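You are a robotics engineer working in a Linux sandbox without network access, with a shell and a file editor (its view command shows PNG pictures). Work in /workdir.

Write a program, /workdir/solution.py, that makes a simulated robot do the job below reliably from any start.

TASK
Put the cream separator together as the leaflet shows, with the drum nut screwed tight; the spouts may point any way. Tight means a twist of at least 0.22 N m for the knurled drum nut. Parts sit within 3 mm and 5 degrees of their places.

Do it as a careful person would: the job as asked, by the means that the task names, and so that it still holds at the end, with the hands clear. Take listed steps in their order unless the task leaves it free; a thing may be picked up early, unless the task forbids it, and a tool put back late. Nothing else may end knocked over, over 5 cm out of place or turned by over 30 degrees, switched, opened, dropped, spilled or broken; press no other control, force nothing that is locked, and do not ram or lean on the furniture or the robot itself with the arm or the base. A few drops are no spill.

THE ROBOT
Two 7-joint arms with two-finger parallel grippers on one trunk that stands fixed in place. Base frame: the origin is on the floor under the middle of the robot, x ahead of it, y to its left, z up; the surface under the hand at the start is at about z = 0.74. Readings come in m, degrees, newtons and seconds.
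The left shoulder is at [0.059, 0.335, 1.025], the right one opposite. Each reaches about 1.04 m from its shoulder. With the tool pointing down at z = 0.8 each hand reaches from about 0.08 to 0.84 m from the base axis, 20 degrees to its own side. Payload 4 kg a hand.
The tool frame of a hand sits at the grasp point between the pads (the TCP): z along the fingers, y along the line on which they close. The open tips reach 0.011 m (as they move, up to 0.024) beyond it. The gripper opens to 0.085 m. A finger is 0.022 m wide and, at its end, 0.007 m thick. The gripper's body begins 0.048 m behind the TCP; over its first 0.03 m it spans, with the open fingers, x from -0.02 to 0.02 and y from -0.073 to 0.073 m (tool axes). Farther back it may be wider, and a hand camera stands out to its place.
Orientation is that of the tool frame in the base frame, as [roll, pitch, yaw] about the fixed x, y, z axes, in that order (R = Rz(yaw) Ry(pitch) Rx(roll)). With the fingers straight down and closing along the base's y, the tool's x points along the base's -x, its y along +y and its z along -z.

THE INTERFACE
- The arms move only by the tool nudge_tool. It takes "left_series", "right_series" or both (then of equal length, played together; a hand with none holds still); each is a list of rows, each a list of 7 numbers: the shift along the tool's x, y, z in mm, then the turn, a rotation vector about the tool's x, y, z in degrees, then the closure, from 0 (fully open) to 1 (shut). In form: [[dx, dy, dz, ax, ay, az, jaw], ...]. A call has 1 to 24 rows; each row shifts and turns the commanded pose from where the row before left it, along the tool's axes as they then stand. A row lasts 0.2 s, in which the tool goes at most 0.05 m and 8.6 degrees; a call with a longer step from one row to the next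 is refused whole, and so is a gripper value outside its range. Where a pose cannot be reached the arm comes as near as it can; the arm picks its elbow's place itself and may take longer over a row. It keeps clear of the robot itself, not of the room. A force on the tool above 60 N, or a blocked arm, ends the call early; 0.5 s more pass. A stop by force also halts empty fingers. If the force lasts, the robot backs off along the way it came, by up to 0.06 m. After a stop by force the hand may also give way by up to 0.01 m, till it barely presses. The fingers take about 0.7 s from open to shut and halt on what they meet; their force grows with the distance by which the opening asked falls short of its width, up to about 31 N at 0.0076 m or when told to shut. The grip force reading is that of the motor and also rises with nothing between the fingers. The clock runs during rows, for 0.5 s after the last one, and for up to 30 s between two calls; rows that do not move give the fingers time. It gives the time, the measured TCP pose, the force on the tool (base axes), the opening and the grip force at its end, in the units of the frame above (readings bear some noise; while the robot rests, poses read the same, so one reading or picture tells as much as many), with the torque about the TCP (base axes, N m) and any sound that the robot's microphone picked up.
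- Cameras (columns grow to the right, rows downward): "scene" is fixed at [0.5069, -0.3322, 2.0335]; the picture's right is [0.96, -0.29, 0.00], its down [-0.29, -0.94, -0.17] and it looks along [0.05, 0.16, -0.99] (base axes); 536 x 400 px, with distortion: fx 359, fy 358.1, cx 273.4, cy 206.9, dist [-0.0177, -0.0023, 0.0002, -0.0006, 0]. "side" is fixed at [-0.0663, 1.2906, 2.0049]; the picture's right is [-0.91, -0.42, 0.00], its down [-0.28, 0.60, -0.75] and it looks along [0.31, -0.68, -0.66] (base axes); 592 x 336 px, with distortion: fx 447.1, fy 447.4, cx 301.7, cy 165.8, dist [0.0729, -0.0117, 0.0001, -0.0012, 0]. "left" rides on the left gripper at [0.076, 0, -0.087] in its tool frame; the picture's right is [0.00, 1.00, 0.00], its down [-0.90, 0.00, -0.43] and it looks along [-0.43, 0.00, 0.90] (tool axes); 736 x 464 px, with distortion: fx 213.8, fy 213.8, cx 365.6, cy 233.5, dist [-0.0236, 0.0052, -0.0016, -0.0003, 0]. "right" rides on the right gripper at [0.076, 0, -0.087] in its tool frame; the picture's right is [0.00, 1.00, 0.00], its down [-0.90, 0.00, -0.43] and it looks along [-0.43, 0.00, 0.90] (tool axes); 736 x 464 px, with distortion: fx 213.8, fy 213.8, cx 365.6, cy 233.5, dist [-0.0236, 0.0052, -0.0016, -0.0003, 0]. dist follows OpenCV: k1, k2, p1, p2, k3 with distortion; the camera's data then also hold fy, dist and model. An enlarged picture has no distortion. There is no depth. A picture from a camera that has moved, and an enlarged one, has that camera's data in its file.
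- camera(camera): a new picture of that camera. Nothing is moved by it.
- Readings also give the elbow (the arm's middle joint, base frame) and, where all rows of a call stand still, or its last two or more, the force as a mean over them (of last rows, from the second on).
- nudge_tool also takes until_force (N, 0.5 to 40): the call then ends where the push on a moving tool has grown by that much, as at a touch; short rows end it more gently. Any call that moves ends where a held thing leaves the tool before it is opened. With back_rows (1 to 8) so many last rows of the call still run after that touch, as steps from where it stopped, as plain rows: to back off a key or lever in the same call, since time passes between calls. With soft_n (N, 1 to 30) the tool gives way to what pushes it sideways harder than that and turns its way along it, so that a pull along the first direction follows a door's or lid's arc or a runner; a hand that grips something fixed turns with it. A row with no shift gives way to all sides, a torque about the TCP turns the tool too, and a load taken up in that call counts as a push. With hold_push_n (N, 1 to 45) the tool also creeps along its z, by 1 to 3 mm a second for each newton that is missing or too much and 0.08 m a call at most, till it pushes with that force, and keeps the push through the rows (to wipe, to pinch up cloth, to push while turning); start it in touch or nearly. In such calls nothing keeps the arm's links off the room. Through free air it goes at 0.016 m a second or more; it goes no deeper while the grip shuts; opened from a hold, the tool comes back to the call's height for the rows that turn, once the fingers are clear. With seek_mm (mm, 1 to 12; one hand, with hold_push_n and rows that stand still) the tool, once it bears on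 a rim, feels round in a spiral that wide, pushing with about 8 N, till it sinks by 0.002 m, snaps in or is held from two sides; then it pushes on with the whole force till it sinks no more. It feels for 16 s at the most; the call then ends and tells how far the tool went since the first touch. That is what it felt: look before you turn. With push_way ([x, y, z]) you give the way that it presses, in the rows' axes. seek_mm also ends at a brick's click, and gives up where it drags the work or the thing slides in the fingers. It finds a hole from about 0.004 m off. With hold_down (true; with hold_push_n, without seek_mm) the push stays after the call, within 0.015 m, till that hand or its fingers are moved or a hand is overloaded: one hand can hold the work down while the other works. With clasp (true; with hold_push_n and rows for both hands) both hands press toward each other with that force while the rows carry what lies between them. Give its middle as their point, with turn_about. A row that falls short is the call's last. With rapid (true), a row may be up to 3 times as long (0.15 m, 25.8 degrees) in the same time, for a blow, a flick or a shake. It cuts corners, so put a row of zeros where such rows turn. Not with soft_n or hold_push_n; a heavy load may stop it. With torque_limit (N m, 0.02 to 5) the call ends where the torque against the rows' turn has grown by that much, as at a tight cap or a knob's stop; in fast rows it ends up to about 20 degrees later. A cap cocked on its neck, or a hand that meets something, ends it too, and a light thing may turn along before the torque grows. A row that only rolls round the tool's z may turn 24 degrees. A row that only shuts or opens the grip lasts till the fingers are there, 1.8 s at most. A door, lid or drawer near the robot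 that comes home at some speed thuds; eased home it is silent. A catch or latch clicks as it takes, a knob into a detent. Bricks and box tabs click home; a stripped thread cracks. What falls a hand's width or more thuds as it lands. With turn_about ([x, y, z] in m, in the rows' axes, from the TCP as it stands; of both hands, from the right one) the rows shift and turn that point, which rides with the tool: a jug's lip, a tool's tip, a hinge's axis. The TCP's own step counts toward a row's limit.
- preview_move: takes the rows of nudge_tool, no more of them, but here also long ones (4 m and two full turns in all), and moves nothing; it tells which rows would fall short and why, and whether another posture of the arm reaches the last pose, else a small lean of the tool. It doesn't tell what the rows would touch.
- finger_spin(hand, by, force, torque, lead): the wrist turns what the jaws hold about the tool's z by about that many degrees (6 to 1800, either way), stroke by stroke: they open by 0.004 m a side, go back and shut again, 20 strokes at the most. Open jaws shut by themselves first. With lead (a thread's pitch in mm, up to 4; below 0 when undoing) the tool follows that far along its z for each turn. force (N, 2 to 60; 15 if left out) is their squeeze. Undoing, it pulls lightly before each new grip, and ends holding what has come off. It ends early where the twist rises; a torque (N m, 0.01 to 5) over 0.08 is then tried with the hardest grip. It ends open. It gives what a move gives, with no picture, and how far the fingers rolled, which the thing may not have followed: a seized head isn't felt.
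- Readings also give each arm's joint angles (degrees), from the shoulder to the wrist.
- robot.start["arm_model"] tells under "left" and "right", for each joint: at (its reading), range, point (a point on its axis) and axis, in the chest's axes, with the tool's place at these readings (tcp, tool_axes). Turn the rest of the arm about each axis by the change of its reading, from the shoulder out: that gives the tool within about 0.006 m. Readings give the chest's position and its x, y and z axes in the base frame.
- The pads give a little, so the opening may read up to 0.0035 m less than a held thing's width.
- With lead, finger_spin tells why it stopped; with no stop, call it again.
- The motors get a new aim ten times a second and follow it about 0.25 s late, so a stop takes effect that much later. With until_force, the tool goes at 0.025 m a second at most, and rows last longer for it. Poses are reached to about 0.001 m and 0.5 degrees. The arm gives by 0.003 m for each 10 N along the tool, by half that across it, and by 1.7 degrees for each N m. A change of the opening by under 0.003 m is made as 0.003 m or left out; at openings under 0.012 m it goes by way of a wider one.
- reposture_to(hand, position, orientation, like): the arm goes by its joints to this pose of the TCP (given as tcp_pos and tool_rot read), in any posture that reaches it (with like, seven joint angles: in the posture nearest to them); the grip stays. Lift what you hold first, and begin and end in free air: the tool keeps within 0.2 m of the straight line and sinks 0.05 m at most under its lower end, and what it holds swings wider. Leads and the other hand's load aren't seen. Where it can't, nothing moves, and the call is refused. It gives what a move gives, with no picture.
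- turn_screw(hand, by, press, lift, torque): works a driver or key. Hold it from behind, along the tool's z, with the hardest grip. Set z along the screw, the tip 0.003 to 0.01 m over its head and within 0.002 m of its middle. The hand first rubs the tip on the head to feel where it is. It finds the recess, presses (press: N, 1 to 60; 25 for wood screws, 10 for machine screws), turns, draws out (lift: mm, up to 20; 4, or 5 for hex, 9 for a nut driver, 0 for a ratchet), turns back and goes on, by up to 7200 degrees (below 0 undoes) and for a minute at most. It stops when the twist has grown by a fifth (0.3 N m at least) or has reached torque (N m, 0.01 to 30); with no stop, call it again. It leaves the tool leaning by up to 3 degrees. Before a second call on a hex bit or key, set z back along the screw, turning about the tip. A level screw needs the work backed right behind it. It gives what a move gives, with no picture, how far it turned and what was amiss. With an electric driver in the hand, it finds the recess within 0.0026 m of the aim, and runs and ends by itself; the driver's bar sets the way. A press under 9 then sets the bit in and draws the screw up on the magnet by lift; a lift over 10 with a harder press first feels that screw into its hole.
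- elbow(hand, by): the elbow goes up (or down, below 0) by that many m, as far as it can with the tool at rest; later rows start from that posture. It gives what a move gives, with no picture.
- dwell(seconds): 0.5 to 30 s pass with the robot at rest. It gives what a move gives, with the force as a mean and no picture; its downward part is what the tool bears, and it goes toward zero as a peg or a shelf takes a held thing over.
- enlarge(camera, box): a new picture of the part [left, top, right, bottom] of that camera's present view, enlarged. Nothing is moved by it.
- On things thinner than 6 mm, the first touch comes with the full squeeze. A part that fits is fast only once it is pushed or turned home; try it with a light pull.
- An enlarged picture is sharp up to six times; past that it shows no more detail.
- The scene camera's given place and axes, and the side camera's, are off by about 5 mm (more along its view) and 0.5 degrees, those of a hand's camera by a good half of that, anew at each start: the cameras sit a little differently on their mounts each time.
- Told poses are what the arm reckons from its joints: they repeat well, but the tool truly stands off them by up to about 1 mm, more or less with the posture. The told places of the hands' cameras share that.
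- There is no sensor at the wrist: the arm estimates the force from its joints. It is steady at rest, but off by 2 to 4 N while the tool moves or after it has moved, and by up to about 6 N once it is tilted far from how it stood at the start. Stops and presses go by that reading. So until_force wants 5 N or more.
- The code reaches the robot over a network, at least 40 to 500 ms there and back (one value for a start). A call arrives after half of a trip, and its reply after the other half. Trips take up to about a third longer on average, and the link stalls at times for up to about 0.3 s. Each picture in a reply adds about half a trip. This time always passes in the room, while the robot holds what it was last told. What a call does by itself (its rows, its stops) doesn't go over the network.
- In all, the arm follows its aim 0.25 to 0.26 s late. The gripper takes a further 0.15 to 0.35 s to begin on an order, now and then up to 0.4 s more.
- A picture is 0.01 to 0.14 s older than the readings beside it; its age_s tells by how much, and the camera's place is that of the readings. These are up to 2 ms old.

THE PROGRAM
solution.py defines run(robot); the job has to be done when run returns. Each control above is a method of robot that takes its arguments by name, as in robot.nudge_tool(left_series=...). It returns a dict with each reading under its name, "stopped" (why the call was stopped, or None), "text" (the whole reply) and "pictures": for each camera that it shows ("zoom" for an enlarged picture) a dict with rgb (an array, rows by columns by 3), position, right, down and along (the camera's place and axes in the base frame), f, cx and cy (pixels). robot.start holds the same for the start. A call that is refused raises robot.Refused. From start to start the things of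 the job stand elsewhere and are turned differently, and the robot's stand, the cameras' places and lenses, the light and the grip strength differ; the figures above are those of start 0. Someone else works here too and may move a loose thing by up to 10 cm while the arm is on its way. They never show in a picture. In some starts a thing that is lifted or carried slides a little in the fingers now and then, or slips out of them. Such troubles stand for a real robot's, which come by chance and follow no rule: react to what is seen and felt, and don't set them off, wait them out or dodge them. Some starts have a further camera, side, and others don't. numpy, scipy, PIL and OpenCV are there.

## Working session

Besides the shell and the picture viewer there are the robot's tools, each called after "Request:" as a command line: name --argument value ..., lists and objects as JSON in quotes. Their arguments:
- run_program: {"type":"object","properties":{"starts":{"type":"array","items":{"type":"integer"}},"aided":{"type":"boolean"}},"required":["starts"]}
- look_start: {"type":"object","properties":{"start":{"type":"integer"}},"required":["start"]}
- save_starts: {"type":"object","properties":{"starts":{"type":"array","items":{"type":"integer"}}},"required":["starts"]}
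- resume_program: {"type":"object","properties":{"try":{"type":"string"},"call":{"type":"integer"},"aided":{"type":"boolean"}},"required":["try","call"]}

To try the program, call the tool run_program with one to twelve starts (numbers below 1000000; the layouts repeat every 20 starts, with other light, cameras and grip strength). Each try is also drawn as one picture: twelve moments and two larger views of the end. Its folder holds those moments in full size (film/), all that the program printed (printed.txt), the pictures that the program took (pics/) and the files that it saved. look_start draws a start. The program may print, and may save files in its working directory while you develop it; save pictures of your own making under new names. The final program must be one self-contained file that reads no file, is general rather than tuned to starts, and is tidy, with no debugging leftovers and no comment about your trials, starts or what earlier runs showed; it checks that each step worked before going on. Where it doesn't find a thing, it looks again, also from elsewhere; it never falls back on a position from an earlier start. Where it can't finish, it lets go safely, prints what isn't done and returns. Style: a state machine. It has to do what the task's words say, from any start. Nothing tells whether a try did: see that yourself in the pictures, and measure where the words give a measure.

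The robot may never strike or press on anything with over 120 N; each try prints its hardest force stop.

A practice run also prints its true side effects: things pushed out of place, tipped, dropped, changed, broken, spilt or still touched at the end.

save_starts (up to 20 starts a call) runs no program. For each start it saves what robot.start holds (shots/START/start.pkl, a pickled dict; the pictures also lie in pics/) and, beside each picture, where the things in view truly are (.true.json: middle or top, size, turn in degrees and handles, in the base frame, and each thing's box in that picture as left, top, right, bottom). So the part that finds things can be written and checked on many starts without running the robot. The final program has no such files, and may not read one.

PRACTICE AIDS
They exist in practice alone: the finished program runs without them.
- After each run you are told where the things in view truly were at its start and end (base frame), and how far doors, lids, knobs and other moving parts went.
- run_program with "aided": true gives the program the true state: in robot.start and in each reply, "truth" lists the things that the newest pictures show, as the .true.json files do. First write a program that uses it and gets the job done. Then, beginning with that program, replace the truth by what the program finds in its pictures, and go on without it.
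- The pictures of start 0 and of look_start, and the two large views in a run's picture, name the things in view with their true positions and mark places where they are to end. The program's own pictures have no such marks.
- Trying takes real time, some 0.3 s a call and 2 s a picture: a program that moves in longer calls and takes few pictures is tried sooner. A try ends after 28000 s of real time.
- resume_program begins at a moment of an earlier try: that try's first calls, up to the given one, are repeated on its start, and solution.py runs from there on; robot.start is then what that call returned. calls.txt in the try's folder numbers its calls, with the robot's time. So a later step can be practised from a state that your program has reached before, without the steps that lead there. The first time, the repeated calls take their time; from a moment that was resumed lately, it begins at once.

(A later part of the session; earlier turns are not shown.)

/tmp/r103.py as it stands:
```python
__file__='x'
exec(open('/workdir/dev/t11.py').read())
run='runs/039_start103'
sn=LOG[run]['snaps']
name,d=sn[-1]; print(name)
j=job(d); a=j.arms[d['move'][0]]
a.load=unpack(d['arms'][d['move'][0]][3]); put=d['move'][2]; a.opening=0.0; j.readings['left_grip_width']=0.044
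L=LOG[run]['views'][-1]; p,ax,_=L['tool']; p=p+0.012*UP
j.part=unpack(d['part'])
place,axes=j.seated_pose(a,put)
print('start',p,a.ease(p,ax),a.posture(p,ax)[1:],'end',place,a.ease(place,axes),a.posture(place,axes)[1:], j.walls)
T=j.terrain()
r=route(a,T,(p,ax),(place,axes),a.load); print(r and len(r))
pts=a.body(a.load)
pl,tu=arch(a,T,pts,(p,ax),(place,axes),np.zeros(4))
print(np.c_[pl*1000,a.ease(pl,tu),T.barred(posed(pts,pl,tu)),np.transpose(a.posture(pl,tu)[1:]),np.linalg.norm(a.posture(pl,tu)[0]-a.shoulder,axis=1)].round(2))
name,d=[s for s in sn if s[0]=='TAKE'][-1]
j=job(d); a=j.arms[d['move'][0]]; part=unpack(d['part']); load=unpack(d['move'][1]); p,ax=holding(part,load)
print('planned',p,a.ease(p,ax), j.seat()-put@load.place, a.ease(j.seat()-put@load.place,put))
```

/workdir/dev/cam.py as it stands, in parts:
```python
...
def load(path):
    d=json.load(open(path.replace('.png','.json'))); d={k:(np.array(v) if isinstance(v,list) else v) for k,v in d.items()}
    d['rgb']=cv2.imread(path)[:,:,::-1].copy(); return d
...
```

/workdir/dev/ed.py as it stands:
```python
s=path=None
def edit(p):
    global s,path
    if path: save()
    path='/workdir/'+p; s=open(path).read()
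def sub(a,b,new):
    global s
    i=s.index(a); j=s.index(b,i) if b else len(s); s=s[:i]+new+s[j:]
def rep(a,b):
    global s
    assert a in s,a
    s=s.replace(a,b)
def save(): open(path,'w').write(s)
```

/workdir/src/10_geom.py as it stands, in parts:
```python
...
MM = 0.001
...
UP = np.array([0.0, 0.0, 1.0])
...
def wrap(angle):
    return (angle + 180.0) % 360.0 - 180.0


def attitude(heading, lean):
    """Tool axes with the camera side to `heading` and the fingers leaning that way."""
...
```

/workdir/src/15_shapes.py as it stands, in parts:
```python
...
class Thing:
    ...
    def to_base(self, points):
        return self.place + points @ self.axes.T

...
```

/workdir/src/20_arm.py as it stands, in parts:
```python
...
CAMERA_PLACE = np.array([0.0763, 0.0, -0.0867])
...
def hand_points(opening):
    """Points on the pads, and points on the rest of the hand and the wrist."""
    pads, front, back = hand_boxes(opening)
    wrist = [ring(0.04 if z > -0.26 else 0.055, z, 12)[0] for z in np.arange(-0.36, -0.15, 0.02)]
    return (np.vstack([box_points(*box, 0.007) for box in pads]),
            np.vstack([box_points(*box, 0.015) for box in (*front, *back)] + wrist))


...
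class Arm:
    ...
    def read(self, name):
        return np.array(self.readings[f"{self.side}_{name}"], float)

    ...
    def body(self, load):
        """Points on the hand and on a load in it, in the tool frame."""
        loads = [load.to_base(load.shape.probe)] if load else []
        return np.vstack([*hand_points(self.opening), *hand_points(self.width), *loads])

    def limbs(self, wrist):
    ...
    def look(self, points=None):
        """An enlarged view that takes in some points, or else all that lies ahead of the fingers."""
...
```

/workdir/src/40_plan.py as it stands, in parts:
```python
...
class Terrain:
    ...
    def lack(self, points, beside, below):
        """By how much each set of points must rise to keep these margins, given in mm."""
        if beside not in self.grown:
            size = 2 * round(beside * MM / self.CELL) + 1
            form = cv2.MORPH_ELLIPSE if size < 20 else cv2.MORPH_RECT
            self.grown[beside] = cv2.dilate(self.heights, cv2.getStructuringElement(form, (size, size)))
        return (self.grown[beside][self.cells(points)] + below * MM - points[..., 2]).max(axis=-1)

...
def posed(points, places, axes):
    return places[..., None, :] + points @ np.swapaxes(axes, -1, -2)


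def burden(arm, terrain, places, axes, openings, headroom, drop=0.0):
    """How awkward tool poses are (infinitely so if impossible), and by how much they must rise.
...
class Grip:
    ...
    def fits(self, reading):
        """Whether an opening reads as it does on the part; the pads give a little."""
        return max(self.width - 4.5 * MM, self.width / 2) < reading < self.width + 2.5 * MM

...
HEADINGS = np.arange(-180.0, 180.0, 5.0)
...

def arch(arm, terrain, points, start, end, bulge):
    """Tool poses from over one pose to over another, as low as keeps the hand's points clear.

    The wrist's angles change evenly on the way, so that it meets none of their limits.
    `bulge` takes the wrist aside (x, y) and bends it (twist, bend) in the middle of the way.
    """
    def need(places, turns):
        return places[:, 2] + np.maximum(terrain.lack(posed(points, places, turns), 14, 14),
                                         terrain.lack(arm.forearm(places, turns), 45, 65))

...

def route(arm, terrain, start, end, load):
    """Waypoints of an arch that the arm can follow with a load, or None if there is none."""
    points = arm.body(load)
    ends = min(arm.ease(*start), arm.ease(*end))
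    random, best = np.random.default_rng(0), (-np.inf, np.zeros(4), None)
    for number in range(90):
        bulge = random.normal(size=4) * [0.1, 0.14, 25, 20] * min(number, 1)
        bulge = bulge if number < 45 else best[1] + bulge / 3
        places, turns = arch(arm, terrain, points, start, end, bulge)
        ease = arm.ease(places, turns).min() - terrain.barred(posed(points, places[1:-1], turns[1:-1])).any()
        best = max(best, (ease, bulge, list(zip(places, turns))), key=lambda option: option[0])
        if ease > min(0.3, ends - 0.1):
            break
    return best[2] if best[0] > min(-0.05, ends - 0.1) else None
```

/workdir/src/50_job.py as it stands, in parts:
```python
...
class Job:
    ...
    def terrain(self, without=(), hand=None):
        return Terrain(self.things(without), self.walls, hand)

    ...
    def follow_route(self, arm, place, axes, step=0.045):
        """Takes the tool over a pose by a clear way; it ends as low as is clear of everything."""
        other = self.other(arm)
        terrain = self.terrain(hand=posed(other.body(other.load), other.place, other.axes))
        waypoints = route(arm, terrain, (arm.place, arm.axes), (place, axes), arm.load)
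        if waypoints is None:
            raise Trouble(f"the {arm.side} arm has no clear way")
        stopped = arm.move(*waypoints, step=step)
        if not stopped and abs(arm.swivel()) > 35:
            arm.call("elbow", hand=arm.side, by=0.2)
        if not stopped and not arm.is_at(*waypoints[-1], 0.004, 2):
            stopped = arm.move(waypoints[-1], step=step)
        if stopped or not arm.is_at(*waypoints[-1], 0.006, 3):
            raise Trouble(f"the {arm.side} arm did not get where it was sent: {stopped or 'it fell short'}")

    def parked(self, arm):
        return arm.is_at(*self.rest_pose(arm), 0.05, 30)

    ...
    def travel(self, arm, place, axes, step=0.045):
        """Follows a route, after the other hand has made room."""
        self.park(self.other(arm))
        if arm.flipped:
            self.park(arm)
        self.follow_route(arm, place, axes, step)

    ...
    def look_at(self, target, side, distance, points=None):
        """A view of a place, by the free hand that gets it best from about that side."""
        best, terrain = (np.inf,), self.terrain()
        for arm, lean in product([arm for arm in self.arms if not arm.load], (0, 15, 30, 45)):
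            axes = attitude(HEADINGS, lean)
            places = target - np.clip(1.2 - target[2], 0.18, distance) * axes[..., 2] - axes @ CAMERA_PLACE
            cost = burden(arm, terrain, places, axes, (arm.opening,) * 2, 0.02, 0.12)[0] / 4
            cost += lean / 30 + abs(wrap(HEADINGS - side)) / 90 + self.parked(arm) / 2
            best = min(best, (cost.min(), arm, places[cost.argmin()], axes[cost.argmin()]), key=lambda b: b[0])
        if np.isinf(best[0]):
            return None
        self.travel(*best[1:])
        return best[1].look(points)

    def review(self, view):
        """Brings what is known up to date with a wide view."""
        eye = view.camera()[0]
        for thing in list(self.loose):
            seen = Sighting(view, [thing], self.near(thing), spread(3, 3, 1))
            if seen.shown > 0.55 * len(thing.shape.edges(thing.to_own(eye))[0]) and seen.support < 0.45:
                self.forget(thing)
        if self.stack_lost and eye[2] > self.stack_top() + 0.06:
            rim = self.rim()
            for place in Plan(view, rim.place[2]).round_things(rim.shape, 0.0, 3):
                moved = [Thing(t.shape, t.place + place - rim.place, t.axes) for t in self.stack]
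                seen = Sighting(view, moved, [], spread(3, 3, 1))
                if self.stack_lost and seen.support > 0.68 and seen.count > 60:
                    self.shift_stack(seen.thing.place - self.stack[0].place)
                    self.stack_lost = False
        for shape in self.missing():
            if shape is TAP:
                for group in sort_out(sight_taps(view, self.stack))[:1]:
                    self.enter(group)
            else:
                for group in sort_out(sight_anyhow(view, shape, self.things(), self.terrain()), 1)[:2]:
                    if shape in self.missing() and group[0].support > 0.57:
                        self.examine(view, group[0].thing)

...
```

```bash
cd /workdir; cat > /tmp/e.py <<'E'
exec(open('/workdir/dev/ed.py').read())
edit('src/40_plan.py')
rep("max(self.width - 4.5 * MM, self.width / 2) < reading","max(self.width - 4.5 * MM, MM) < reading")
rep("def arch(arm, terrain, points, start, end, bulge):","def arch(arm, terrain, points, start, end, bulge, margin):")
rep("terrain.lack(posed(points, places, turns), 14, 14),","terrain.lack(posed(points, places, turns), margin, 14),")
rep('''def route(arm, terrain, start, end, load):
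    """Waypoints of an arch that the arm can follow with a load, or None if there is none."""''','''def route(arm, terrain, start, end, load, margin=14):
    """Waypoints of an arch that the arm can follow with a load, or None; the side margin is in mm."""''')
rep("arch(arm, terrain, points, start, end, bulge)\n","arch(arm, terrain, points, start, end, bulge, margin)\n")
edit('src/20_arm.py')
rep('''        """Points on the hand and on a load in it, in the tool frame."""
        loads = [load.to_base(load.shape.probe)] if load else []
        return np.vstack([*hand_points(self.opening), *hand_points(self.width), *loads])
''','''        """Points on the hand and on a load in it, in the tool frame; a load sags beside the fingers."""
        points = [*hand_points(self.opening), *hand_points(self.width)]
        if load:
            probe = load.to_base(load.shape.probe)
            points += [probe, probe + 0.09 * abs(probe[:, 1:2]) * UP]
        return np.vstack(points)
''')
edit('src/50_job.py')
rep('''        waypoints = route(arm, terrain, (arm.place, arm.axes), (place, axes), arm.load)
''','''        way = (arm, terrain, (arm.place, arm.axes), (place, axes), arm.load)
        waypoints = route(*way) or route(*way, margin=6)
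''')
sub('''        best, terrain = (np.inf,), self.terrain()''','''    def review(self''','''        options, terrain = [], self.terrain()
        for arm, lean in product([arm for arm in self.arms if not arm.load], (0, 15, 30, 45)):
            axes = attitude(HEADINGS, lean)
            places = target - np.clip(1.2 - target[2], 0.18, distance) * axes[..., 2] - axes @ CAMERA_PLACE
            cost = burden(arm, terrain, places, axes, (arm.opening,) * 2, 0.02, 0.12)[0] / 4
            cost += lean / 30 + abs(wrap(HEADINGS - side)) / 90 + self.parked(arm) / 2
            options.append((cost.min(), arm, (places[cost.argmin()], axes[cost.argmin()])))
        for cost, arm, pose in sorted(options, key=lambda option: option[0]):
            if np.isfinite(cost) and route(arm, terrain, (arm.place, arm.axes), pose, None):
                self.travel(arm, *pose)
                return arm.look(points)
        return None

''')
save()
E
python3 /tmp/e.py; python3 dev/build.py; cat dev/env.py; sed -i 's/np.zeros(4))/np.zeros(4),6)/; s/r=route(a,T,(p,ax),(place,axes),a.load)/r=route(a,T,(p,ax),(place,axes),a.load,6)/' /tmp/r103.py; python3 /tmp/r103.py | head -3; ls -d runs/033* runs/034*; time python3 dev/t11.py runs/033_* 2>&1 | cut -c1-220
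```

```text
2306 lines
import sys,pickle,glob,time,os
sys.path.insert(0,'/workdir/dev')
from mont import mont
for f in sorted(glob.glob('/workdir/src/[0-8]*.py')): exec(compile(open(f).read(),f,'exec'))
np.set_printoptions(precision=4,suppress=True,linewidth=200)
class FakeArm:
    def __init__(s,side,mount=None): s.side=side; s.mount=np.zeros(6) if mount is None else mount
def paint(view,things,others=(),im=None,col=(0,255,0),sc=1):
    if im is None: im=cv2.resize(view.rgb[:,:,::-1],None,fx=sc,fy=sc,interpolation=cv2.INTER_CUBIC).copy()
    things=[t for t in things if len(t.shape.circles)]
    if things:
        s,e=view.edges(things,others)
        if len(s):
            for u in view.project(s): cv2.circle(im,(int(((u[0]+.5)*sc-.5)*16),int(((u[1]+.5)*sc-.5)*16)),12,col,-1,cv2.LINE_AA,4)
    return im
CARRY
start [0.7003 0.0083 0.7776] 0.7690016285582666 (np.float64(-46.40160150548428), np.float64(76.8329664052235), np.float64(109.13649902361666)) end [ 0.5924 -0.204   1.0868] 0.9420593939808393 (np.float64(43.79326609792402), np.float64(53.08769855596552), np.float64(112.89703030095804)) (np.float64(1.0134025544041183), np.float64(-0.7590984816154476))
34
runs/033_start72
runs/033_start73
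runs/033_start74
runs/033_start75
runs/033_start76
runs/033_start77
runs/033_start78
runs/033_start79
runs/033_start80
runs/033_start81
runs/033_start82
runs/033_start83
runs/034_start84
runs/034_start85
runs/034_start86
runs/034_start87
runs/034_start88
runs/034_start89
runs/034_start90
runs/034_start91
runs/034_start92
runs/034_start93
Traceback (most recent call last):
  File "/workdir/dev/t11.py", line 24, in <module>
    if shape is TAP or j.move.cost>2.6 : out.append(desc(j))
                                                    ~~~~^^^
  File "/workdir/dev/t11.py", line 14, in desc
    return '%s:%s%.1f L%d %d>%d%s'%(j.part.shape.name.split()[-1][:4],m.arm.side[0],m.cost,round(np.degrees(np.arcsin(take[2,0]))),wrap(tool_heading(take)),wrap(tool_heading(m.put)),' lay(%d,%d)'%tuple(m.spot.middle[:2]*
                                                                                                                                                                 ~~~~~~~~~~~~^^^^^^^
  File "/workdir/src/10_geom.py", line 68, in tool_heading
    return heading_of(axes[..., 1]) + 90.0
                      ~~~~^^^^^^^^
TypeError: 'NoneType' object is not subscriptable
real	0m4.407s
user	0m6.493s
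sys	0m0.215s
```

```bash
cd /workdir; sed -i 's/wrap(tool_heading(m.put)),/wrap(tool_heading(m.put)) if m.put is not None else 999,/' dev/t11.py; time python3 dev/t11.py runs/033_* runs/034_start{84,85,86,87,88,89,90,91} 2>&1 | cut -c1-220
```

```text
033_start72 motor [ 532. -277.] tap [(array([756.,  32.]), 50)] tap:r4.0 L24 50>999 lay(548,322) | tap:r1.3 L45 15>-100 0.9s
033_start73 motor [ 535. -103.] tap [(array([ 793., -223.]), -47)] tap:r3.4 L12 -47>999 lay(708,-322) | tap:l1.2 L45 -15>-165 1.5s
033_start74 motor [ 481. -199.] tap [(array([603.,  98.]), -100)] tap:l2.6 L45 -100>75 1.4s
033_start75 motor [ 762. -317.] tap [(array([ 615., -130.]), -80)] dist:r3.0 L10 -75>-5 | hood:r2.7 L-20 100>125 | nut:r4.7 L10 100>0 | tap:r2.9 L45 -80>-130 1.7s
033_start76 motor [ 471. -237.] tap [(array([598., -67.]), 150)] tap:r3.8 L0 -30>999 lay(617,-208) | MISSING bowl | tap:l1.7 L45 -105>80 0.9s
033_start77 motor [ 480. -199.] tap [(array([ 610., -201.]), 91)] tap:r4.0 L50 91>125 0.5s
033_start78 motor [ 767. -137.] tap [(array([ 594., -132.]), -134)] dist:r4.0 L-20 120>155 | disc:r2.7 L30 30>35 | disc:r2.7 L20 15>15 | nut:r3.7 L20 90>15 | spou:l2.6 L30 -65>-55 | tap:r4.8 L0 46>999 lay(657,-271) | tap
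033_start79 motor [ 527. -164.] tap [(array([666.,  91.]), -81)] tap:l2.4 L45 -81>-175 0.8s
033_start80 motor [ 580. -126.] tap [(array([774., 176.]), -55)] tap:l2.1 L45 -54>90 0.8s
033_start81 motor [529. -49.] tap [(array([745., -55.]), -177)] tap:r3.9 L12 2>999 lay(657,71) | tap:l1.9 L45 -105>-150 1.4s
033_start82 motor [ 580. -150.] tap [(array([821., -17.]), 69)] tap:r1.5 L50 69>-90 0.4s
033_start83 motor [ 614. -205.] tap [(array([687., -55.]), -103)] tap:r5.4 L0 76>999 lay(702,-391) | tap:r1.9 L45 75>-95 1.0s
034_start84 motor [ 580. -249.] tap [(array([ 323., -257.]), -105)] tap:l3.4 L0 -105>999 lay(708,322) | tap:r1.0 L45 15>-100 0.9s
034_start85 motor [ 649. -274.] tap [(array([544., 177.]), 141)] tap:l3.3 L0 -38>999 lay(577,288) | tap:r1.4 L45 105>115 1.3s
034_start86 motor [ 706. -127.] tap [(array([616., 148.]), -95)] dist:r3.0 L-20 130>130 | nut:r3.2 L10 140>20 | tap:l4.6 L0 -94>999 lay(546,-6) | tap:r2.6 L45 -45>145 1.2s
034_start87 motor [ 504. -214.] tap [(array([583.,  -6.]), -134)] tap:r4.2 L-12 46>999 lay(700,-208) | tap:l1.5 L45 -90>80 0.8s
034_start88 motor [ 501. -172.] tap [(array([553.,  84.]), -179)] tap:r4.2 L0 1>999 lay(700,-111) | tap:r1.7 L45 90>130 0.5s
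034_start89 motor [ 538. -186.] tap [(array([ 591., -338.]), 89)] tap:r2.9 L45 89>-90 0.8s
034_start90 motor [ 628. -206.] tap [(array([722.,  41.]), 1)] tap:l4.3 L0 0>999 lay(508,362) | tap:r1.6 L45 15>-100 0.7s
034_start91 motor [571. -93.] tap [(array([ 735., -101.]), -96)] tap:l4.3 L45 -95>85 0.8s
real	2m3.186s
user	2m49.901s
sys	0m0.888s
```

Request:
run_program --starts '[104,105,106,107,108,109,110,111,112,113,114,115]'

```text
start 104: the program ran to its end; ended at 851 s after 446 calls; force stops 0; side effects: none; picture: runs/040_start104/film.png
truly, at the start (base frame, m): separator motor base middle [0.58, -0.25, 0.796], turned -90.0 degrees; drum base middle [0.382, -0.082, 0.787], turned -89.0 degrees; brass distributor middle [0.428, -0.19, 0.768], turned 99.0 degrees; cone disc middle [0.513, 0.162, 0.771], turned -88.0 degrees; cone disc middle [0.517, 0.074, 0.771], turned -88.0 degrees; cone disc middle [0.52, -0.014, 0.771], turned -88.0 degrees; cone disc middle [0.601, 0.166, 0.771], turned -88.0 degrees; cone disc middle [0.605, 0.078, 0.771], turned -88.0 degrees; cone disc middle [0.608, -0.01, 0.771], turned -88.0 degrees; cone disc middle [0.689, 0.169, 0.771], turned -88.0 degrees; cone disc middle [0.693, 0.082, 0.771], turned -88.0 degrees; blue parting cone middle [0.696, -0.006, 0.776], turned -88.0 degrees; drum hood middle [0.412, -0.29, 0.774], turned -172.0 degrees; white skim spout middle [0.387, -0.509, 0.756], turned -166.0 degrees; yellow cream spout middle [0.783, -0.37, 0.756], turned 172.0 degrees; float chamber middle [0.578, -0.663, 0.774], turned 84.0 degrees
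truly, at the end (base frame, m): separator motor base middle [0.58, -0.25, 0.796], turned -90.0 degrees; drum base middle [0.58, -0.25, 0.875], turned -94.0 degrees; brass distributor middle [0.581, -0.25, 0.869], turned 92.0 degrees; cone disc middle [0.58, -0.251, 0.875], turned -94.0 degrees; cone disc middle [0.581, -0.25, 0.864], turned -93.0 degrees; cone disc middle [0.581, -0.251, 0.856], turned -91.0 degrees; cone disc middle [0.581, -0.25, 0.871], turned -99.0 degrees; cone disc middle [0.581, -0.251, 0.86], turned -92.0 degrees; cone disc middle [0.581, -0.251, 0.852], turned -91.0 degrees; cone disc middle [0.581, -0.251, 0.879], turned -95.0 degrees; cone disc middle [0.581, -0.251, 0.867], turned -95.0 degrees; blue parting cone middle [0.582, -0.251, 0.888], turned -95.0 degrees; drum hood middle [0.581, -0.25, 0.875], turned -175.0 degrees; white skim spout middle [0.572, -0.22, 0.862], turned -165.0 degrees; yellow cream spout middle [0.586, -0.228, 0.888], turned 165.0 degrees; float chamber middle [0.58, -0.251, 0.932], turned 85.0 degrees
stack 20 ['#404 the bowl is not where it was']

start 105: the program ran to its end; ended at 1700 s after 590 calls; force stops 0; side effects: cs disc is still touched; picture: runs/040_start105/film.png
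truly, at the start (base frame, m): separator motor base middle [0.65, -0.274, 0.796], turned 88.0 degrees; drum base middle [0.323, -0.083, 0.787], turned -68.0 degrees; brass distributor middle [0.417, -0.194, 0.768], turned 69.0 degrees; cone disc middle [0.301, 0.254, 0.771], turned -98.0 degrees; cone disc middle [0.289, 0.167, 0.771], turned -98.0 degrees; cone disc middle [0.277, 0.079, 0.771], turned -98.0 degrees; cone disc middle [0.388, 0.241, 0.771], turned -98.0 degrees; cone disc middle [0.376, 0.154, 0.771], turned -98.0 degrees; cone disc middle [0.364, 0.067, 0.771], turned -98.0 degrees; cone disc middle [0.476, 0.229, 0.771], turned -98.0 degrees; cone disc middle [0.463, 0.142, 0.771], turned -98.0 degrees; blue parting cone middle [0.451, 0.055, 0.776], turned -98.0 degrees; drum hood middle [0.402, -0.321, 0.774], turned 116.0 degrees; white skim spout middle [0.281, -0.646, 0.756], turned 13.0 degrees; yellow cream spout middle [0.499, -0.472, 0.756], turned 87.0 degrees; float chamber middle [0.516, -0.649, 0.774], turned 16.0 degrees
truly, at the end (base frame, m): separator motor base middle [0.65, -0.274, 0.796], turned 88.0 degrees; drum base middle [0.65, -0.274, 0.876], turned -88.0 degrees; brass distributor middle [0.65, -0.274, 0.869], turned 69.0 degrees; cone disc middle [0.65, -0.274, 0.875], turned -117.0 degrees; cone disc middle [0.331, 0.502, 1.105], turned 40.0 degrees; cone disc middle [0.65, -0.274, 0.864], turned -110.0 degrees; cone disc middle [0.651, -0.273, 0.872], turned -103.0 degrees; cone disc middle [0.65, -0.274, 0.86], turned -111.0 degrees; cone disc middle [0.65, -0.274, 0.852], turned -106.0 degrees; cone disc middle [0.65, -0.275, 0.868], turned -103.0 degrees; cone disc middle [0.65, -0.274, 0.856], turned -106.0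 degrees; blue parting cone middle [0.451, 0.055, 0.776], turned -98.0 degrees; drum hood middle [0.402, -0.321, 0.774], turned 116.0 degrees; white skim spout middle [0.281, -0.646, 0.756], turned 13.0 degrees; yellow cream spout middle [0.499, -0.472, 0.756], turned 87.0 degrees; float chamber middle [0.516, -0.649, 0.774], turned 16.0 degrees
Not put together: cone disc, parting cone, drum hood, drum nut, skim spout, cream spout, float chamber, float, bowl, tap. Last trouble: the cone disc is not to be found.
stack 10 ['#158 the right  row 1 (right hand): the held thing left the tool; the comma', '#172 the grip on the cone disc reads 0.0011 m', '#186 the cone disc is not seen in the fingers', '#202 the grip on the cone disc reads 0.0008 m', '#206 the cone disc is not where it was', '#348 the cone disc is not to be found', '#405 the cone disc is not to be found', '#467 the cone disc is not to be found', '#524 the cone disc is not to be found']

start 106: the program ran to its end; ended at 996 s after 467 calls; force stops 0; side effects: none; picture: runs/040_start106/film.png
truly, at the start (base frame, m): separator motor base middle [0.707, -0.127, 0.796], turned -175.0 degrees; drum base middle [0.427, -0.06, 0.787], turned -73.0 degrees; brass distributor middle [0.317, -0.079, 0.768], turned -115.0 degrees; cone disc middle [0.327, 0.351, 0.771], turned -83.0 degrees; cone disc middle [0.338, 0.264, 0.771], turned -83.0 degrees; cone disc middle [0.348, 0.177, 0.771], turned -83.0 degrees; cone disc middle [0.415, 0.362, 0.771], turned -83.0 degrees; cone disc middle [0.425, 0.274, 0.771], turned -83.0 degrees; cone disc middle [0.435, 0.187, 0.771], turned -83.0 degrees; cone disc middle [0.502, 0.372, 0.771], turned -83.0 degrees; cone disc middle [0.512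, 0.285, 0.771], turned -83.0 degrees; blue parting cone middle [0.523, 0.197, 0.776], turned -83.0 degrees; drum hood middle [0.427, -0.205, 0.774], turned 171.0 degrees; white skim spout middle [0.37, -0.468, 0.756], turned -177.0 degrees; yellow cream spout middle [0.582, -0.341, 0.756], turned 85.0 degrees; float chamber middle [0.534, -0.541, 0.774], turned 91.0 degrees
truly, at the end (base frame, m): separator motor base middle [0.707, -0.127, 0.796], turned -175.0 degrees; drum base middle [0.707, -0.127, 0.875], turned 1.0 degrees; brass distributor middle [0.707, -0.127, 0.869], turned -66.0 degrees; cone disc middle [0.706, -0.127, 0.879], turned -107.0 degrees; cone disc middle [0.706, -0.128, 0.867], turned -115.0 degrees; cone disc middle [0.706, -0.127, 0.86], turned -101.0 degrees; cone disc middle [0.706, -0.127, 0.875], turned -112.0 degrees; cone disc middle [0.706, -0.128, 0.864], turned -95.0 degrees; cone disc middle [0.706, -0.126, 0.852], turned -90.0 degrees; cone disc middle [0.706, -0.127, 0.871], turned -91.0 degrees; cone disc middle [0.706, -0.127, 0.856], turned -121.0 degrees; blue parting cone middle [0.706, -0.127, 0.888], turned -82.0 degrees; drum hood middle [0.707, -0.127, 0.875], turned -119.0 degrees; white skim spout middle [0.722, -0.1, 0.862], turned 152.0 degrees; yellow cream spout middle [0.731, -0.128, 0.888], turned 83.0 degrees; float chamber middle [0.708, -0.124, 0.932], turned 143.0 degrees
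stack 20

start 107: the program ran to its end; ended at 949 s after 436 calls; force stops 0; side effects: none; picture: runs/040_start107/film.png
truly, at the start (base frame, m): separator motor base middle [0.503, -0.212, 0.796], turned 175.0 degrees; drum base middle [0.419, -0.02, 0.787], turned -99.0 degrees; brass distributor middle [0.321, -0.163, 0.768], turned -146.0 degrees; cone disc middle [0.465, 0.303, 0.771], turned -101.0 degrees; cone disc middle [0.448, 0.216, 0.771], turned -101.0 degrees; cone disc middle [0.431, 0.13, 0.771], turned -101.0 degrees; cone disc middle [0.551, 0.286, 0.771], turned -101.0 degrees; cone disc middle [0.534, 0.2, 0.771], turned -101.0 degrees; cone disc middle [0.518, 0.113, 0.771], turned -101.0 degrees; cone disc middle [0.637, 0.27, 0.771], turned -101.0 degrees; cone disc middle [0.621, 0.183, 0.771], turned -101.0 degrees; blue parting cone middle [0.604, 0.097, 0.776], turned -101.0 degrees; drum hood middle [0.322, -0.29, 0.774], turned -78.0 degrees; white skim spout middle [0.354, -0.505, 0.756], turned 37.0 degrees; yellow cream spout middle [0.575, -0.418, 0.756], turned 94.0 degrees; float chamber middle [0.556, -0.602, 0.774], turned -88.0 degrees
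truly, at the end (base frame, m): separator motor base middle [0.503, -0.212, 0.796], turned 175.0 degrees; drum base middle [0.503, -0.212, 0.875], turned -99.0 degrees; brass distributor middle [0.503, -0.212, 0.869], turned -148.0 degrees; cone disc middle [0.502, -0.212, 0.879], turned -65.0 degrees; cone disc middle [0.503, -0.212, 0.867], turned -103.0 degrees; cone disc middle [0.502, -0.212, 0.856], turned -103.0 degrees; cone disc middle [0.503, -0.212, 0.875], turned -111.0 degrees; cone disc middle [0.503, -0.213, 0.864], turned -102.0 degrees; cone disc middle [0.503, -0.212, 0.852], turned -108.0 degrees; cone disc middle [0.502, -0.212, 0.871], turned -127.0 degrees; cone disc middle [0.502, -0.212, 0.86], turned -111.0 degrees; blue parting cone middle [0.502, -0.212, 0.888], turned -115.0 degrees; drum hood middle [0.503, -0.212, 0.875], turned -81.0 degrees; white skim spout middle [0.522, -0.236, 0.862], turned 37.0 degrees; yellow cream spout middle [0.527, -0.209, 0.888], turned 96.0 degrees; float chamber middle [0.504, -0.211, 0.932], turned -89.0 degrees
stack 20

start 108: the program ran to its end; ended at 930 s after 499 calls; force stops 0; side effects: none; picture: runs/040_start108/film.png
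truly, at the start (base frame, m): separator motor base middle [0.501, -0.173, 0.796], turned -75.0 degrees; drum base middle [0.325, 0.036, 0.787], turned -74.0 degrees; brass distributor middle [0.259, -0.08, 0.768], turned 40.0 degrees; cone disc middle [0.359, 0.361, 0.771], turned -101.0 degrees; cone disc middle [0.342, 0.274, 0.771], turned -101.0 degrees; cone disc middle [0.326, 0.188, 0.771], turned -101.0 degrees; cone disc middle [0.446, 0.344, 0.771], turned -101.0 degrees; cone disc middle [0.429, 0.258, 0.771], turned -101.0 degrees; cone disc middle [0.412, 0.171, 0.771], turned -101.0 degrees; cone disc middle [0.532, 0.327, 0.771], turned -101.0 degrees; cone disc middle [0.515, 0.241, 0.771], turned -101.0 degrees; blue parting cone middle [0.498, 0.154, 0.776], turned -101.0 degrees; drum hood middle [0.321, -0.233, 0.774], turned 128.0 degrees; white skim spout middle [0.323, -0.453, 0.756], turned -5.0 degrees; yellow cream spout middle [0.743, -0.229, 0.756], turned 96.0 degrees; float chamber middle [0.503, -0.479, 0.774], turned 103.0 degrees
truly, at the end (base frame, m): separator motor base middle [0.501, -0.173, 0.796], turned -75.0 degrees; drum base middle [0.501, -0.173, 0.875], turned -79.0 degrees; brass distributor middle [0.501, -0.173, 0.869], turned 39.0 degrees; cone disc middle [0.501, -0.173, 0.879], turned -102.0 degrees; cone disc middle [0.501, -0.173, 0.867], turned -105.0 degrees; cone disc middle [0.502, -0.172, 0.856], turned -98.0 degrees; cone disc middle [0.501, -0.174, 0.875], turned -105.0 degrees; cone disc middle [0.501, -0.173, 0.864], turned -115.0 degrees; cone disc middle [0.501, -0.172, 0.852], turned -98.0 degrees; cone disc middle [0.501, -0.173, 0.871], turned -106.0 degrees; cone disc middle [0.502, -0.173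, 0.86], turned -103.0 degrees; blue parting cone middle [0.502, -0.173, 0.888], turned -101.0 degrees; drum hood middle [0.501, -0.173, 0.875], turned 127.0 degrees; white skim spout middle [0.5, -0.204, 0.862], turned -2.0 degrees; yellow cream spout middle [0.523, -0.169, 0.888], turned 99.0 degrees; float chamber middle [0.501, -0.171, 0.932], turned 102.0 degrees
stack 20 ['#412 the float is not where it was', '#460 the separator is not where it was']

start 109: the program ran to its end; ended at 1849 s after 567 calls; force stops 0; side effects: none; picture: runs/040_start109/film.png
truly, at the start (base frame, m): separator motor base middle [0.536, -0.186, 0.796], turned -179.0 degrees; drum base middle [0.431, -0.027, 0.787], turned 166.0 degrees; brass distributor middle [0.296, -0.093, 0.768], turned -121.0 degrees; cone disc middle [0.36, 0.339, 0.771], turned -97.0 degrees; cone disc middle [0.349, 0.251, 0.771], turned -97.0 degrees; cone disc middle [0.339, 0.164, 0.771], turned -97.0 degrees; cone disc middle [0.447, 0.329, 0.771], turned -97.0 degrees; cone disc middle [0.437, 0.241, 0.771], turned -97.0 degrees; cone disc middle [0.427, 0.154, 0.771], turned -97.0 degrees; cone disc middle [0.535, 0.318, 0.771], turned -97.0 degrees; cone disc middle [0.524, 0.231, 0.771], turned -97.0 degrees; blue parting cone middle [0.514, 0.143, 0.776], turned -97.0 degrees; drum hood middle [0.301, -0.248, 0.774], turned -99.0 degrees; white skim spout middle [0.485, -0.388, 0.756], turned -1.0 degrees; yellow cream spout middle [0.761, -0.195, 0.756], turned -178.0 degrees; float chamber middle [0.523, -0.627, 0.774], turned -4.0 degrees
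truly, at the end (base frame, m): separator motor base middle [0.536, -0.186, 0.796], turned -179.0 degrees; drum base middle [0.536, -0.186, 0.876], turned -179.0 degrees; brass distributor middle [0.537, -0.186, 0.869], turned -128.0 degrees; cone disc middle [0.537, -0.187, 0.875], turned -143.0 degrees; cone disc middle [0.537, -0.186, 0.864], turned -99.0 degrees; cone disc middle [0.537, -0.186, 0.856], turned -93.0 degrees; cone disc middle [0.537, -0.187, 0.872], turned -97.0 degrees; cone disc middle [0.738, -0.521, 0.759], turned -113.0 degrees; cone disc middle [0.537, -0.187, 0.852], turned -100.0 degrees; cone disc middle [0.537, -0.186, 0.868], turned -103.0 degrees; cone disc middle [0.537, -0.186, 0.86], turned -103.0 degrees; blue parting cone middle [0.514, 0.143, 0.776], turned -97.0 degrees; drum hood middle [0.301, -0.248, 0.774], turned -99.0 degrees; white skim spout middle [0.485, -0.388, 0.756], turned -1.0 degrees; yellow cream spout middle [0.761, -0.195, 0.756], turned -178.0 degrees; float chamber middle [0.523, -0.627, 0.774], turned -4.0 degrees
Not put together: cone disc, parting cone, drum hood, drum nut, skim spout, cream spout, float chamber, float, bowl, tap. Last trouble: the cone disc is not to be found.
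stack 10 ['#113 the right  row 20 (right hand): the held thing left the tool; the comm', '#127 the grip on the cone disc reads 0.0000 m', '#132 the cone disc is not where it was', '#305 no hand can bring the cone disc to its place', '#360 the cone disc is not to be found', '#366 no hand can bring the cone disc to its place', '#382 no hand can bring the cone disc to its place', '#435 the cone disc is not to be found', '#441 no hand can bring the cone disc to its place', '#497 the cone disc is not to be found', '#504 no hand can bring the cone disc to its place']

start 110: the program ran to its end; ended at 863 s after 443 calls; force stops 0; side effects: none; picture: runs/040_start110/film.png
truly, at the start (base frame, m): separator motor base middle [0.629, -0.207, 0.796], turned -95.0 degrees; drum base middle [0.445, -0.035, 0.787], turned -167.0 degrees; brass distributor middle [0.451, -0.217, 0.768], turned -155.0 degrees; cone disc middle [0.457, 0.245, 0.771], turned -79.0 degrees; cone disc middle [0.474, 0.158, 0.771], turned -79.0 degrees; cone disc middle [0.49, 0.072, 0.771], turned -79.0 degrees; cone disc middle [0.544, 0.261, 0.771], turned -79.0 degrees; cone disc middle [0.56, 0.174, 0.771], turned -79.0 degrees; cone disc middle [0.576, 0.088, 0.771], turned -79.0 degrees; cone disc middle [0.63, 0.277, 0.771], turned -79.0 degrees; cone disc middle [0.647, 0.191, 0.771], turned -79.0 degrees; blue parting cone middle [0.663, 0.104, 0.776], turned -79.0 degrees; drum hood middle [0.696, -0.409, 0.774], turned -69.0 degrees; white skim spout middle [0.462, -0.42, 0.756], turned 0.0 degrees; yellow cream spout middle [0.891, -0.319, 0.756], turned 157.0 degrees; float chamber middle [0.663, -0.639, 0.774], turned 65.0 degrees
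truly, at the end (base frame, m): separator motor base middle [0.629, -0.207, 0.796], turned -95.0 degrees; drum base middle [0.629, -0.207, 0.875], turned 171.0 degrees; brass distributor middle [0.629, -0.207, 0.869], turned -157.0 degrees; cone disc middle [0.629, -0.206, 0.875], turned -97.0 degrees; cone disc middle [0.629, -0.207, 0.864], turned -81.0 degrees; cone disc middle [0.629, -0.207, 0.856], turned -80.0 degrees; cone disc middle [0.629, -0.206, 0.871], turned -89.0 degrees; cone disc middle [0.629, -0.206, 0.86], turned -88.0 degrees; cone disc middle [0.629, -0.207, 0.852], turned -85.0 degrees; cone disc middle [0.629, -0.206, 0.879], turned -87.0 degrees; cone disc middle [0.629, -0.207, 0.867], turned -104.0 degrees; blue parting cone middle [0.629, -0.206, 0.888], turned -91.0 degrees; drum hood middle [0.63, -0.206, 0.875], turned -72.0 degrees; white skim spout middle [0.622, -0.237, 0.862], turned -11.0 degrees; yellow cream spout middle [0.622, -0.185, 0.888], turned -165.0 degrees; float chamber middle [0.629, -0.207, 0.932], turned 65.0 degrees
stack 20

start 111: the program ran to its end; ended at 902 s after 446 calls; force stops 0; side effects: none; picture: runs/040_start111/film.png
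truly, at the start (base frame, m): separator motor base middle [0.572, -0.093, 0.796], turned -89.0 degrees; drum base middle [0.382, 0.051, 0.787], turned 46.0 degrees; brass distributor middle [0.424, -0.057, 0.768], turned -102.0 degrees; cone disc middle [0.437, 0.4, 0.771], turned -107.0 degrees; cone disc middle [0.411, 0.316, 0.771], turned -107.0 degrees; cone disc middle [0.385, 0.232, 0.771], turned -107.0 degrees; cone disc middle [0.521, 0.375, 0.771], turned -107.0 degrees; cone disc middle [0.495, 0.29, 0.771], turned -107.0 degrees; cone disc middle [0.469, 0.206, 0.771], turned -107.0 degrees; cone disc middle [0.605, 0.349, 0.771], turned -107.0 degrees; cone disc middle [0.579, 0.265, 0.771], turned -107.0 degrees; blue parting cone middle [0.553, 0.18, 0.776], turned -107.0 degrees; drum hood middle [0.387, -0.196, 0.774], turned -21.0 degrees; white skim spout middle [0.415, -0.434, 0.756], turned -13.0 degrees; yellow cream spout middle [0.623, -0.3, 0.756], turned 90.0 degrees; float chamber middle [0.583, -0.45, 0.774], turned 95.0 degrees
truly, at the end (base frame, m): separator motor base middle [0.572, -0.093, 0.796], turned -89.0 degrees; drum base middle [0.572, -0.093, 0.875], turned -3.0 degrees; brass distributor middle [0.573, -0.093, 0.869], turned -108.0 degrees; cone disc middle [0.573, -0.092, 0.879], turned -109.0 degrees; cone disc middle [0.572, -0.092, 0.867], turned -124.0 degrees; cone disc middle [0.573, -0.093, 0.86], turned -111.0 degrees; cone disc middle [0.573, -0.092, 0.875], turned -116.0 degrees; cone disc middle [0.573, -0.093, 0.864], turned -111.0 degrees; cone disc middle [0.573, -0.093, 0.852], turned -110.0 degrees; cone disc middle [0.572, -0.092, 0.871], turned -110.0 degrees; cone disc middle [0.572, -0.093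, 0.856], turned -111.0 degrees; blue parting cone middle [0.573, -0.092, 0.888], turned -111.0 degrees; drum hood middle [0.573, -0.093, 0.875], turned -30.0 degrees; white skim spout middle [0.567, -0.122, 0.862], turned -9.0 degrees; yellow cream spout middle [0.595, -0.094, 0.888], turned 87.0 degrees; float chamber middle [0.572, -0.094, 0.932], turned 98.0 degrees
stack 20 ['#370 the right  row 5 (right hand): the held thing left the tool; the comma']

start 112: the program ran to its end; ended at 1028 s after 443 calls; force stops 0; side effects: none; picture: runs/040_start112/film.png
truly, at the start (base frame, m): separator motor base middle [0.533, -0.275, 0.796], turned 3.0 degrees; drum base middle [0.384, -0.088, 0.787], turned -95.0 degrees; brass distributor middle [0.487, -0.134, 0.768], turned -91.0 degrees; cone disc middle [0.385, 0.192, 0.771], turned -84.0 degrees; cone disc middle [0.394, 0.104, 0.771], turned -84.0 degrees; cone disc middle [0.403, 0.016, 0.771], turned -84.0 degrees; cone disc middle [0.472, 0.201, 0.771], turned -84.0 degrees; cone disc middle [0.481, 0.113, 0.771], turned -84.0 degrees; cone disc middle [0.49, 0.025, 0.771], turned -84.0 degrees; cone disc middle [0.56, 0.209, 0.771], turned -84.0 degrees; cone disc middle [0.569, 0.122, 0.771], turned -84.0 degrees; blue parting cone middle [0.578, 0.034, 0.776], turned -84.0 degrees; drum hood middle [0.38, -0.269, 0.774], turned 98.0 degrees; white skim spout middle [0.398, -0.627, 0.756], turned -32.0 degrees; yellow cream spout middle [0.625, -0.465, 0.756], turned 91.0 degrees; float chamber middle [0.59, -0.643, 0.774], turned -89.0 degrees
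truly, at the end (base frame, m): separator motor base middle [0.533, -0.275, 0.796], turned 3.0 degrees; drum base middle [0.533, -0.275, 0.875], turned -91.0 degrees; brass distributor middle [0.533, -0.275, 0.869], turned -93.0 degrees; cone disc middle [0.534, -0.275, 0.879], turned -96.0 degrees; cone disc middle [0.534, -0.275, 0.867], turned -86.0 degrees; cone disc middle [0.533, -0.276, 0.856], turned -84.0 degrees; cone disc middle [0.534, -0.275, 0.871], turned -88.0 degrees; cone disc middle [0.534, -0.275, 0.86], turned -83.0 degrees; cone disc middle [0.533, -0.275, 0.852], turned -83.0 degrees; cone disc middle [0.534, -0.275, 0.875], turned -115.0 degrees; cone disc middle [0.534, -0.275, 0.864], turned -85.0 degrees; blue parting cone middle [0.533, -0.275, 0.888], turned -87.0 degrees; drum hood middle [0.533, -0.275, 0.875], turned 90.0 degrees; white skim spout middle [0.521, -0.305, 0.862], turned -21.0 degrees; yellow cream spout middle [0.555, -0.273, 0.888], turned 97.0 degrees; float chamber middle [0.533, -0.276, 0.932], turned -90.0 degrees
stack 20

start 113: the program ran to its end; ended at 956 s after 468 calls; force stops 0; side effects: none; picture: runs/040_start113/film.png
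truly, at the start (base frame, m): separator motor base middle [0.535, -0.103, 0.796], turned -89.0 degrees; drum base middle [0.36, 0.055, 0.787], turned -90.0 degrees; brass distributor middle [0.376, -0.039, 0.768], turned 152.0 degrees; cone disc middle [0.364, 0.34, 0.771], turned -95.0 degrees; cone disc middle [0.357, 0.253, 0.771], turned -95.0 degrees; cone disc middle [0.35, 0.165, 0.771], turned -95.0 degrees; cone disc middle [0.452, 0.333, 0.771], turned -95.0 degrees; cone disc middle [0.445, 0.246, 0.771], turned -95.0 degrees; cone disc middle [0.438, 0.158, 0.771], turned -95.0 degrees; cone disc middle [0.539, 0.326, 0.771], turned -95.0 degrees; cone disc middle [0.532, 0.238, 0.771], turned -95.0 degrees; blue parting cone middle [0.525, 0.151, 0.776], turned -95.0 degrees; drum hood middle [0.359, -0.139, 0.774], turned 23.0 degrees; white skim spout middle [0.38, -0.411, 0.756], turned -177.0 degrees; yellow cream spout middle [0.659, -0.271, 0.756], turned 90.0 degrees; float chamber middle [0.531, -0.462, 0.774], turned -89.0 degrees
truly, at the end (base frame, m): separator motor base middle [0.535, -0.103, 0.796], turned -89.0 degrees; drum base middle [0.535, -0.103, 0.875], turned -93.0 degrees; brass distributor middle [0.535, -0.102, 0.869], turned 141.0 degrees; cone disc middle [0.535, -0.102, 0.879], turned -121.0 degrees; cone disc middle [0.535, -0.102, 0.867], turned -99.0 degrees; cone disc middle [0.535, -0.102, 0.856], turned -95.0 degrees; cone disc middle [0.535, -0.102, 0.875], turned -106.0 degrees; cone disc middle [0.535, -0.102, 0.864], turned -100.0 degrees; cone disc middle [0.535, -0.102, 0.852], turned -101.0 degrees; cone disc middle [0.535, -0.102, 0.871], turned -100.0 degrees; cone disc middle [0.535, -0.103, 0.86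], turned -109.0 degrees; blue parting cone middle [0.535, -0.102, 0.888], turned -100.0 degrees; drum hood middle [0.535, -0.103, 0.875], turned 18.0 degrees; white skim spout middle [0.56, -0.085, 0.862], turned 123.0 degrees; yellow cream spout middle [0.558, -0.099, 0.888], turned 96.0 degrees; float chamber middle [0.536, -0.101, 0.932], turned -91.0 degrees
stack 20 ['#354 the skim spout is not where it was']

start 114: the program ran to its end; ended at 1544 s after 730 calls; force stops 0; side effects: none; picture: runs/040_start114/film.png
truly, at the start (base frame, m): separator motor base middle [0.48, -0.2, 0.796], turned -90.0 degrees; drum base middle [0.287, -0.073, 0.787], turned 11.0 degrees; brass distributor middle [0.38, -0.337, 0.768], turned 52.0 degrees; cone disc middle [0.298, 0.219, 0.771], turned -78.0 degrees; cone disc middle [0.316, 0.133, 0.771], turned -78.0 degrees; cone disc middle [0.335, 0.047, 0.771], turned -78.0 degrees; cone disc middle [0.384, 0.237, 0.771], turned -78.0 degrees; cone disc middle [0.402, 0.151, 0.771], turned -78.0 degrees; cone disc middle [0.421, 0.065, 0.771], turned -78.0 degrees; cone disc middle [0.47, 0.256, 0.771], turned -78.0 degrees; cone disc middle [0.488, 0.169, 0.771], turned -78.0 degrees; blue parting cone middle [0.507, 0.083, 0.776], turned -78.0 degrees; drum hood middle [0.324, -0.217, 0.774], turned 36.0 degrees; white skim spout middle [0.291, -0.545, 0.756], turned -17.0 degrees; yellow cream spout middle [0.53, -0.423, 0.756], turned 98.0 degrees; float chamber middle [0.49, -0.59, 0.774], turned -89.0 degrees
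truly, at the end (base frame, m): separator motor base middle [0.48, -0.2, 0.796], turned -90.0 degrees; drum base middle [0.48, -0.2, 0.875], turned -4.0 degrees; brass distributor middle [0.48, -0.2, 0.869], turned 44.0 degrees; cone disc middle [0.479, -0.201, 0.879], turned -90.0 degrees; cone disc middle [0.479, -0.201, 0.867], turned -84.0 degrees; cone disc middle [0.481, -0.2, 0.856], turned -81.0 degrees; cone disc middle [0.479, -0.2, 0.871], turned -84.0 degrees; cone disc middle [0.48, -0.2, 0.86], turned -82.0 degrees; cone disc middle [0.48, -0.199, 0.852], turned -84.0 degrees; cone disc middle [0.48, -0.201, 0.875], turned -99.0 degrees; cone disc middle [0.479, -0.2, 0.864], turned -81.0 degrees; blue parting cone middle [0.48, -0.201, 0.888], turned -86.0 degrees; drum hood middle [0.479, -0.2, 0.875], turned 28.0 degrees; white skim spout middle [0.291, -0.545, 0.756], turned -17.0 degrees; yellow cream spout middle [0.53, -0.423, 0.756], turned 98.0 degrees; float chamber middle [0.49, -0.59, 0.774], turned -89.0 degrees
Not put together: drum nut, skim spout, cream spout, float chamber, float, bowl, tap. Last trouble: the drum nut is not where it was.
stack 13 ['#32 the right  row 7 (right hand): the held thing left the tool; the comma', '#239 the left  row 6 (left hand): the held thing left the tool; the command', '#567 the drum nut does not come tight', '#608 the drum nut is not where it was', '#618 the drum nut is not where it was', '#630 the drum nut is not where it was', '#644 the drum nut is not where it was', '#653 the drum nut is not where it was', '#661 the drum nut is not where it was', '#672 the drum nut is not where it was', '#682 the drum nut is not where it was', '#691 the drum nut is not where it was', '#701 the drum nut is not where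 it was', '#710 the drum nut is not where it was', '#719 the drum nut is not where it was']

start 115: the program ran to its end; ended at 1018 s after 472 calls; force stops 0; side effects: none; picture: runs/040_start115/film.png
truly, at the start (base frame, m): separator motor base middle [0.763, -0.317, 0.796], turned -97.0 degrees; drum base middle [0.28, -0.08, 0.787], turned -78.0 degrees; brass distributor middle [0.417, -0.221, 0.768], turned 85.0 degrees; cone disc middle [0.325, 0.251, 0.771], turned -104.0 degrees; cone disc middle [0.305, 0.166, 0.771], turned -104.0 degrees; cone disc middle [0.284, 0.08, 0.771], turned -104.0 degrees; cone disc middle [0.411, 0.23, 0.771], turned -104.0 degrees; cone disc middle [0.39, 0.145, 0.771], turned -104.0 degrees; cone disc middle [0.369, 0.059, 0.771], turned -104.0 degrees; cone disc middle [0.496, 0.209, 0.771], turned -104.0 degrees; cone disc middle [0.475, 0.124, 0.771], turned -104.0 degrees; blue parting cone middle [0.455, 0.039, 0.776], turned -104.0 degrees; drum hood middle [0.307, -0.192, 0.774], turned -77.0 degrees; white skim spout middle [0.31, -0.537, 0.756], turned -8.0 degrees; yellow cream spout middle [0.506, -0.455, 0.756], turned 88.0 degrees; float chamber middle [0.537, -0.633, 0.774], turned -51.0 degrees
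truly, at the end (base frame, m): separator motor base middle [0.763, -0.317, 0.796], turned -97.0 degrees; drum base middle [0.763, -0.317, 0.875], turned -11.0 degrees; brass distributor middle [0.763, -0.318, 0.869], turned 158.0 degrees; cone disc middle [0.763, -0.318, 0.879], turned -156.0 degrees; cone disc middle [0.763, -0.318, 0.875], turned -117.0 degrees; cone disc middle [0.763, -0.318, 0.867], turned -109.0 degrees; cone disc middle [0.763, -0.318, 0.871], turned -145.0 degrees; cone disc middle [0.763, -0.317, 0.864], turned -135.0 degrees; cone disc middle [0.763, -0.318, 0.856], turned -107.0 degrees; cone disc middle [0.763, -0.318, 0.86], turned -121.0 degrees; cone disc middle [0.763, -0.318, 0.852], turned -121.0 degrees; blue parting cone middle [0.764, -0.318, 0.888], turned -125.0 degrees; drum hood middle [0.763, -0.317, 0.875], turned -49.0 degrees; white skim spout middle [0.791, -0.303, 0.862], turned 119.0 degrees; yellow cream spout middle [0.78, -0.333, 0.888], turned 47.0 degrees; float chamber middle [0.762, -0.317, 0.932], turned -52.0 degrees
stack 20
```

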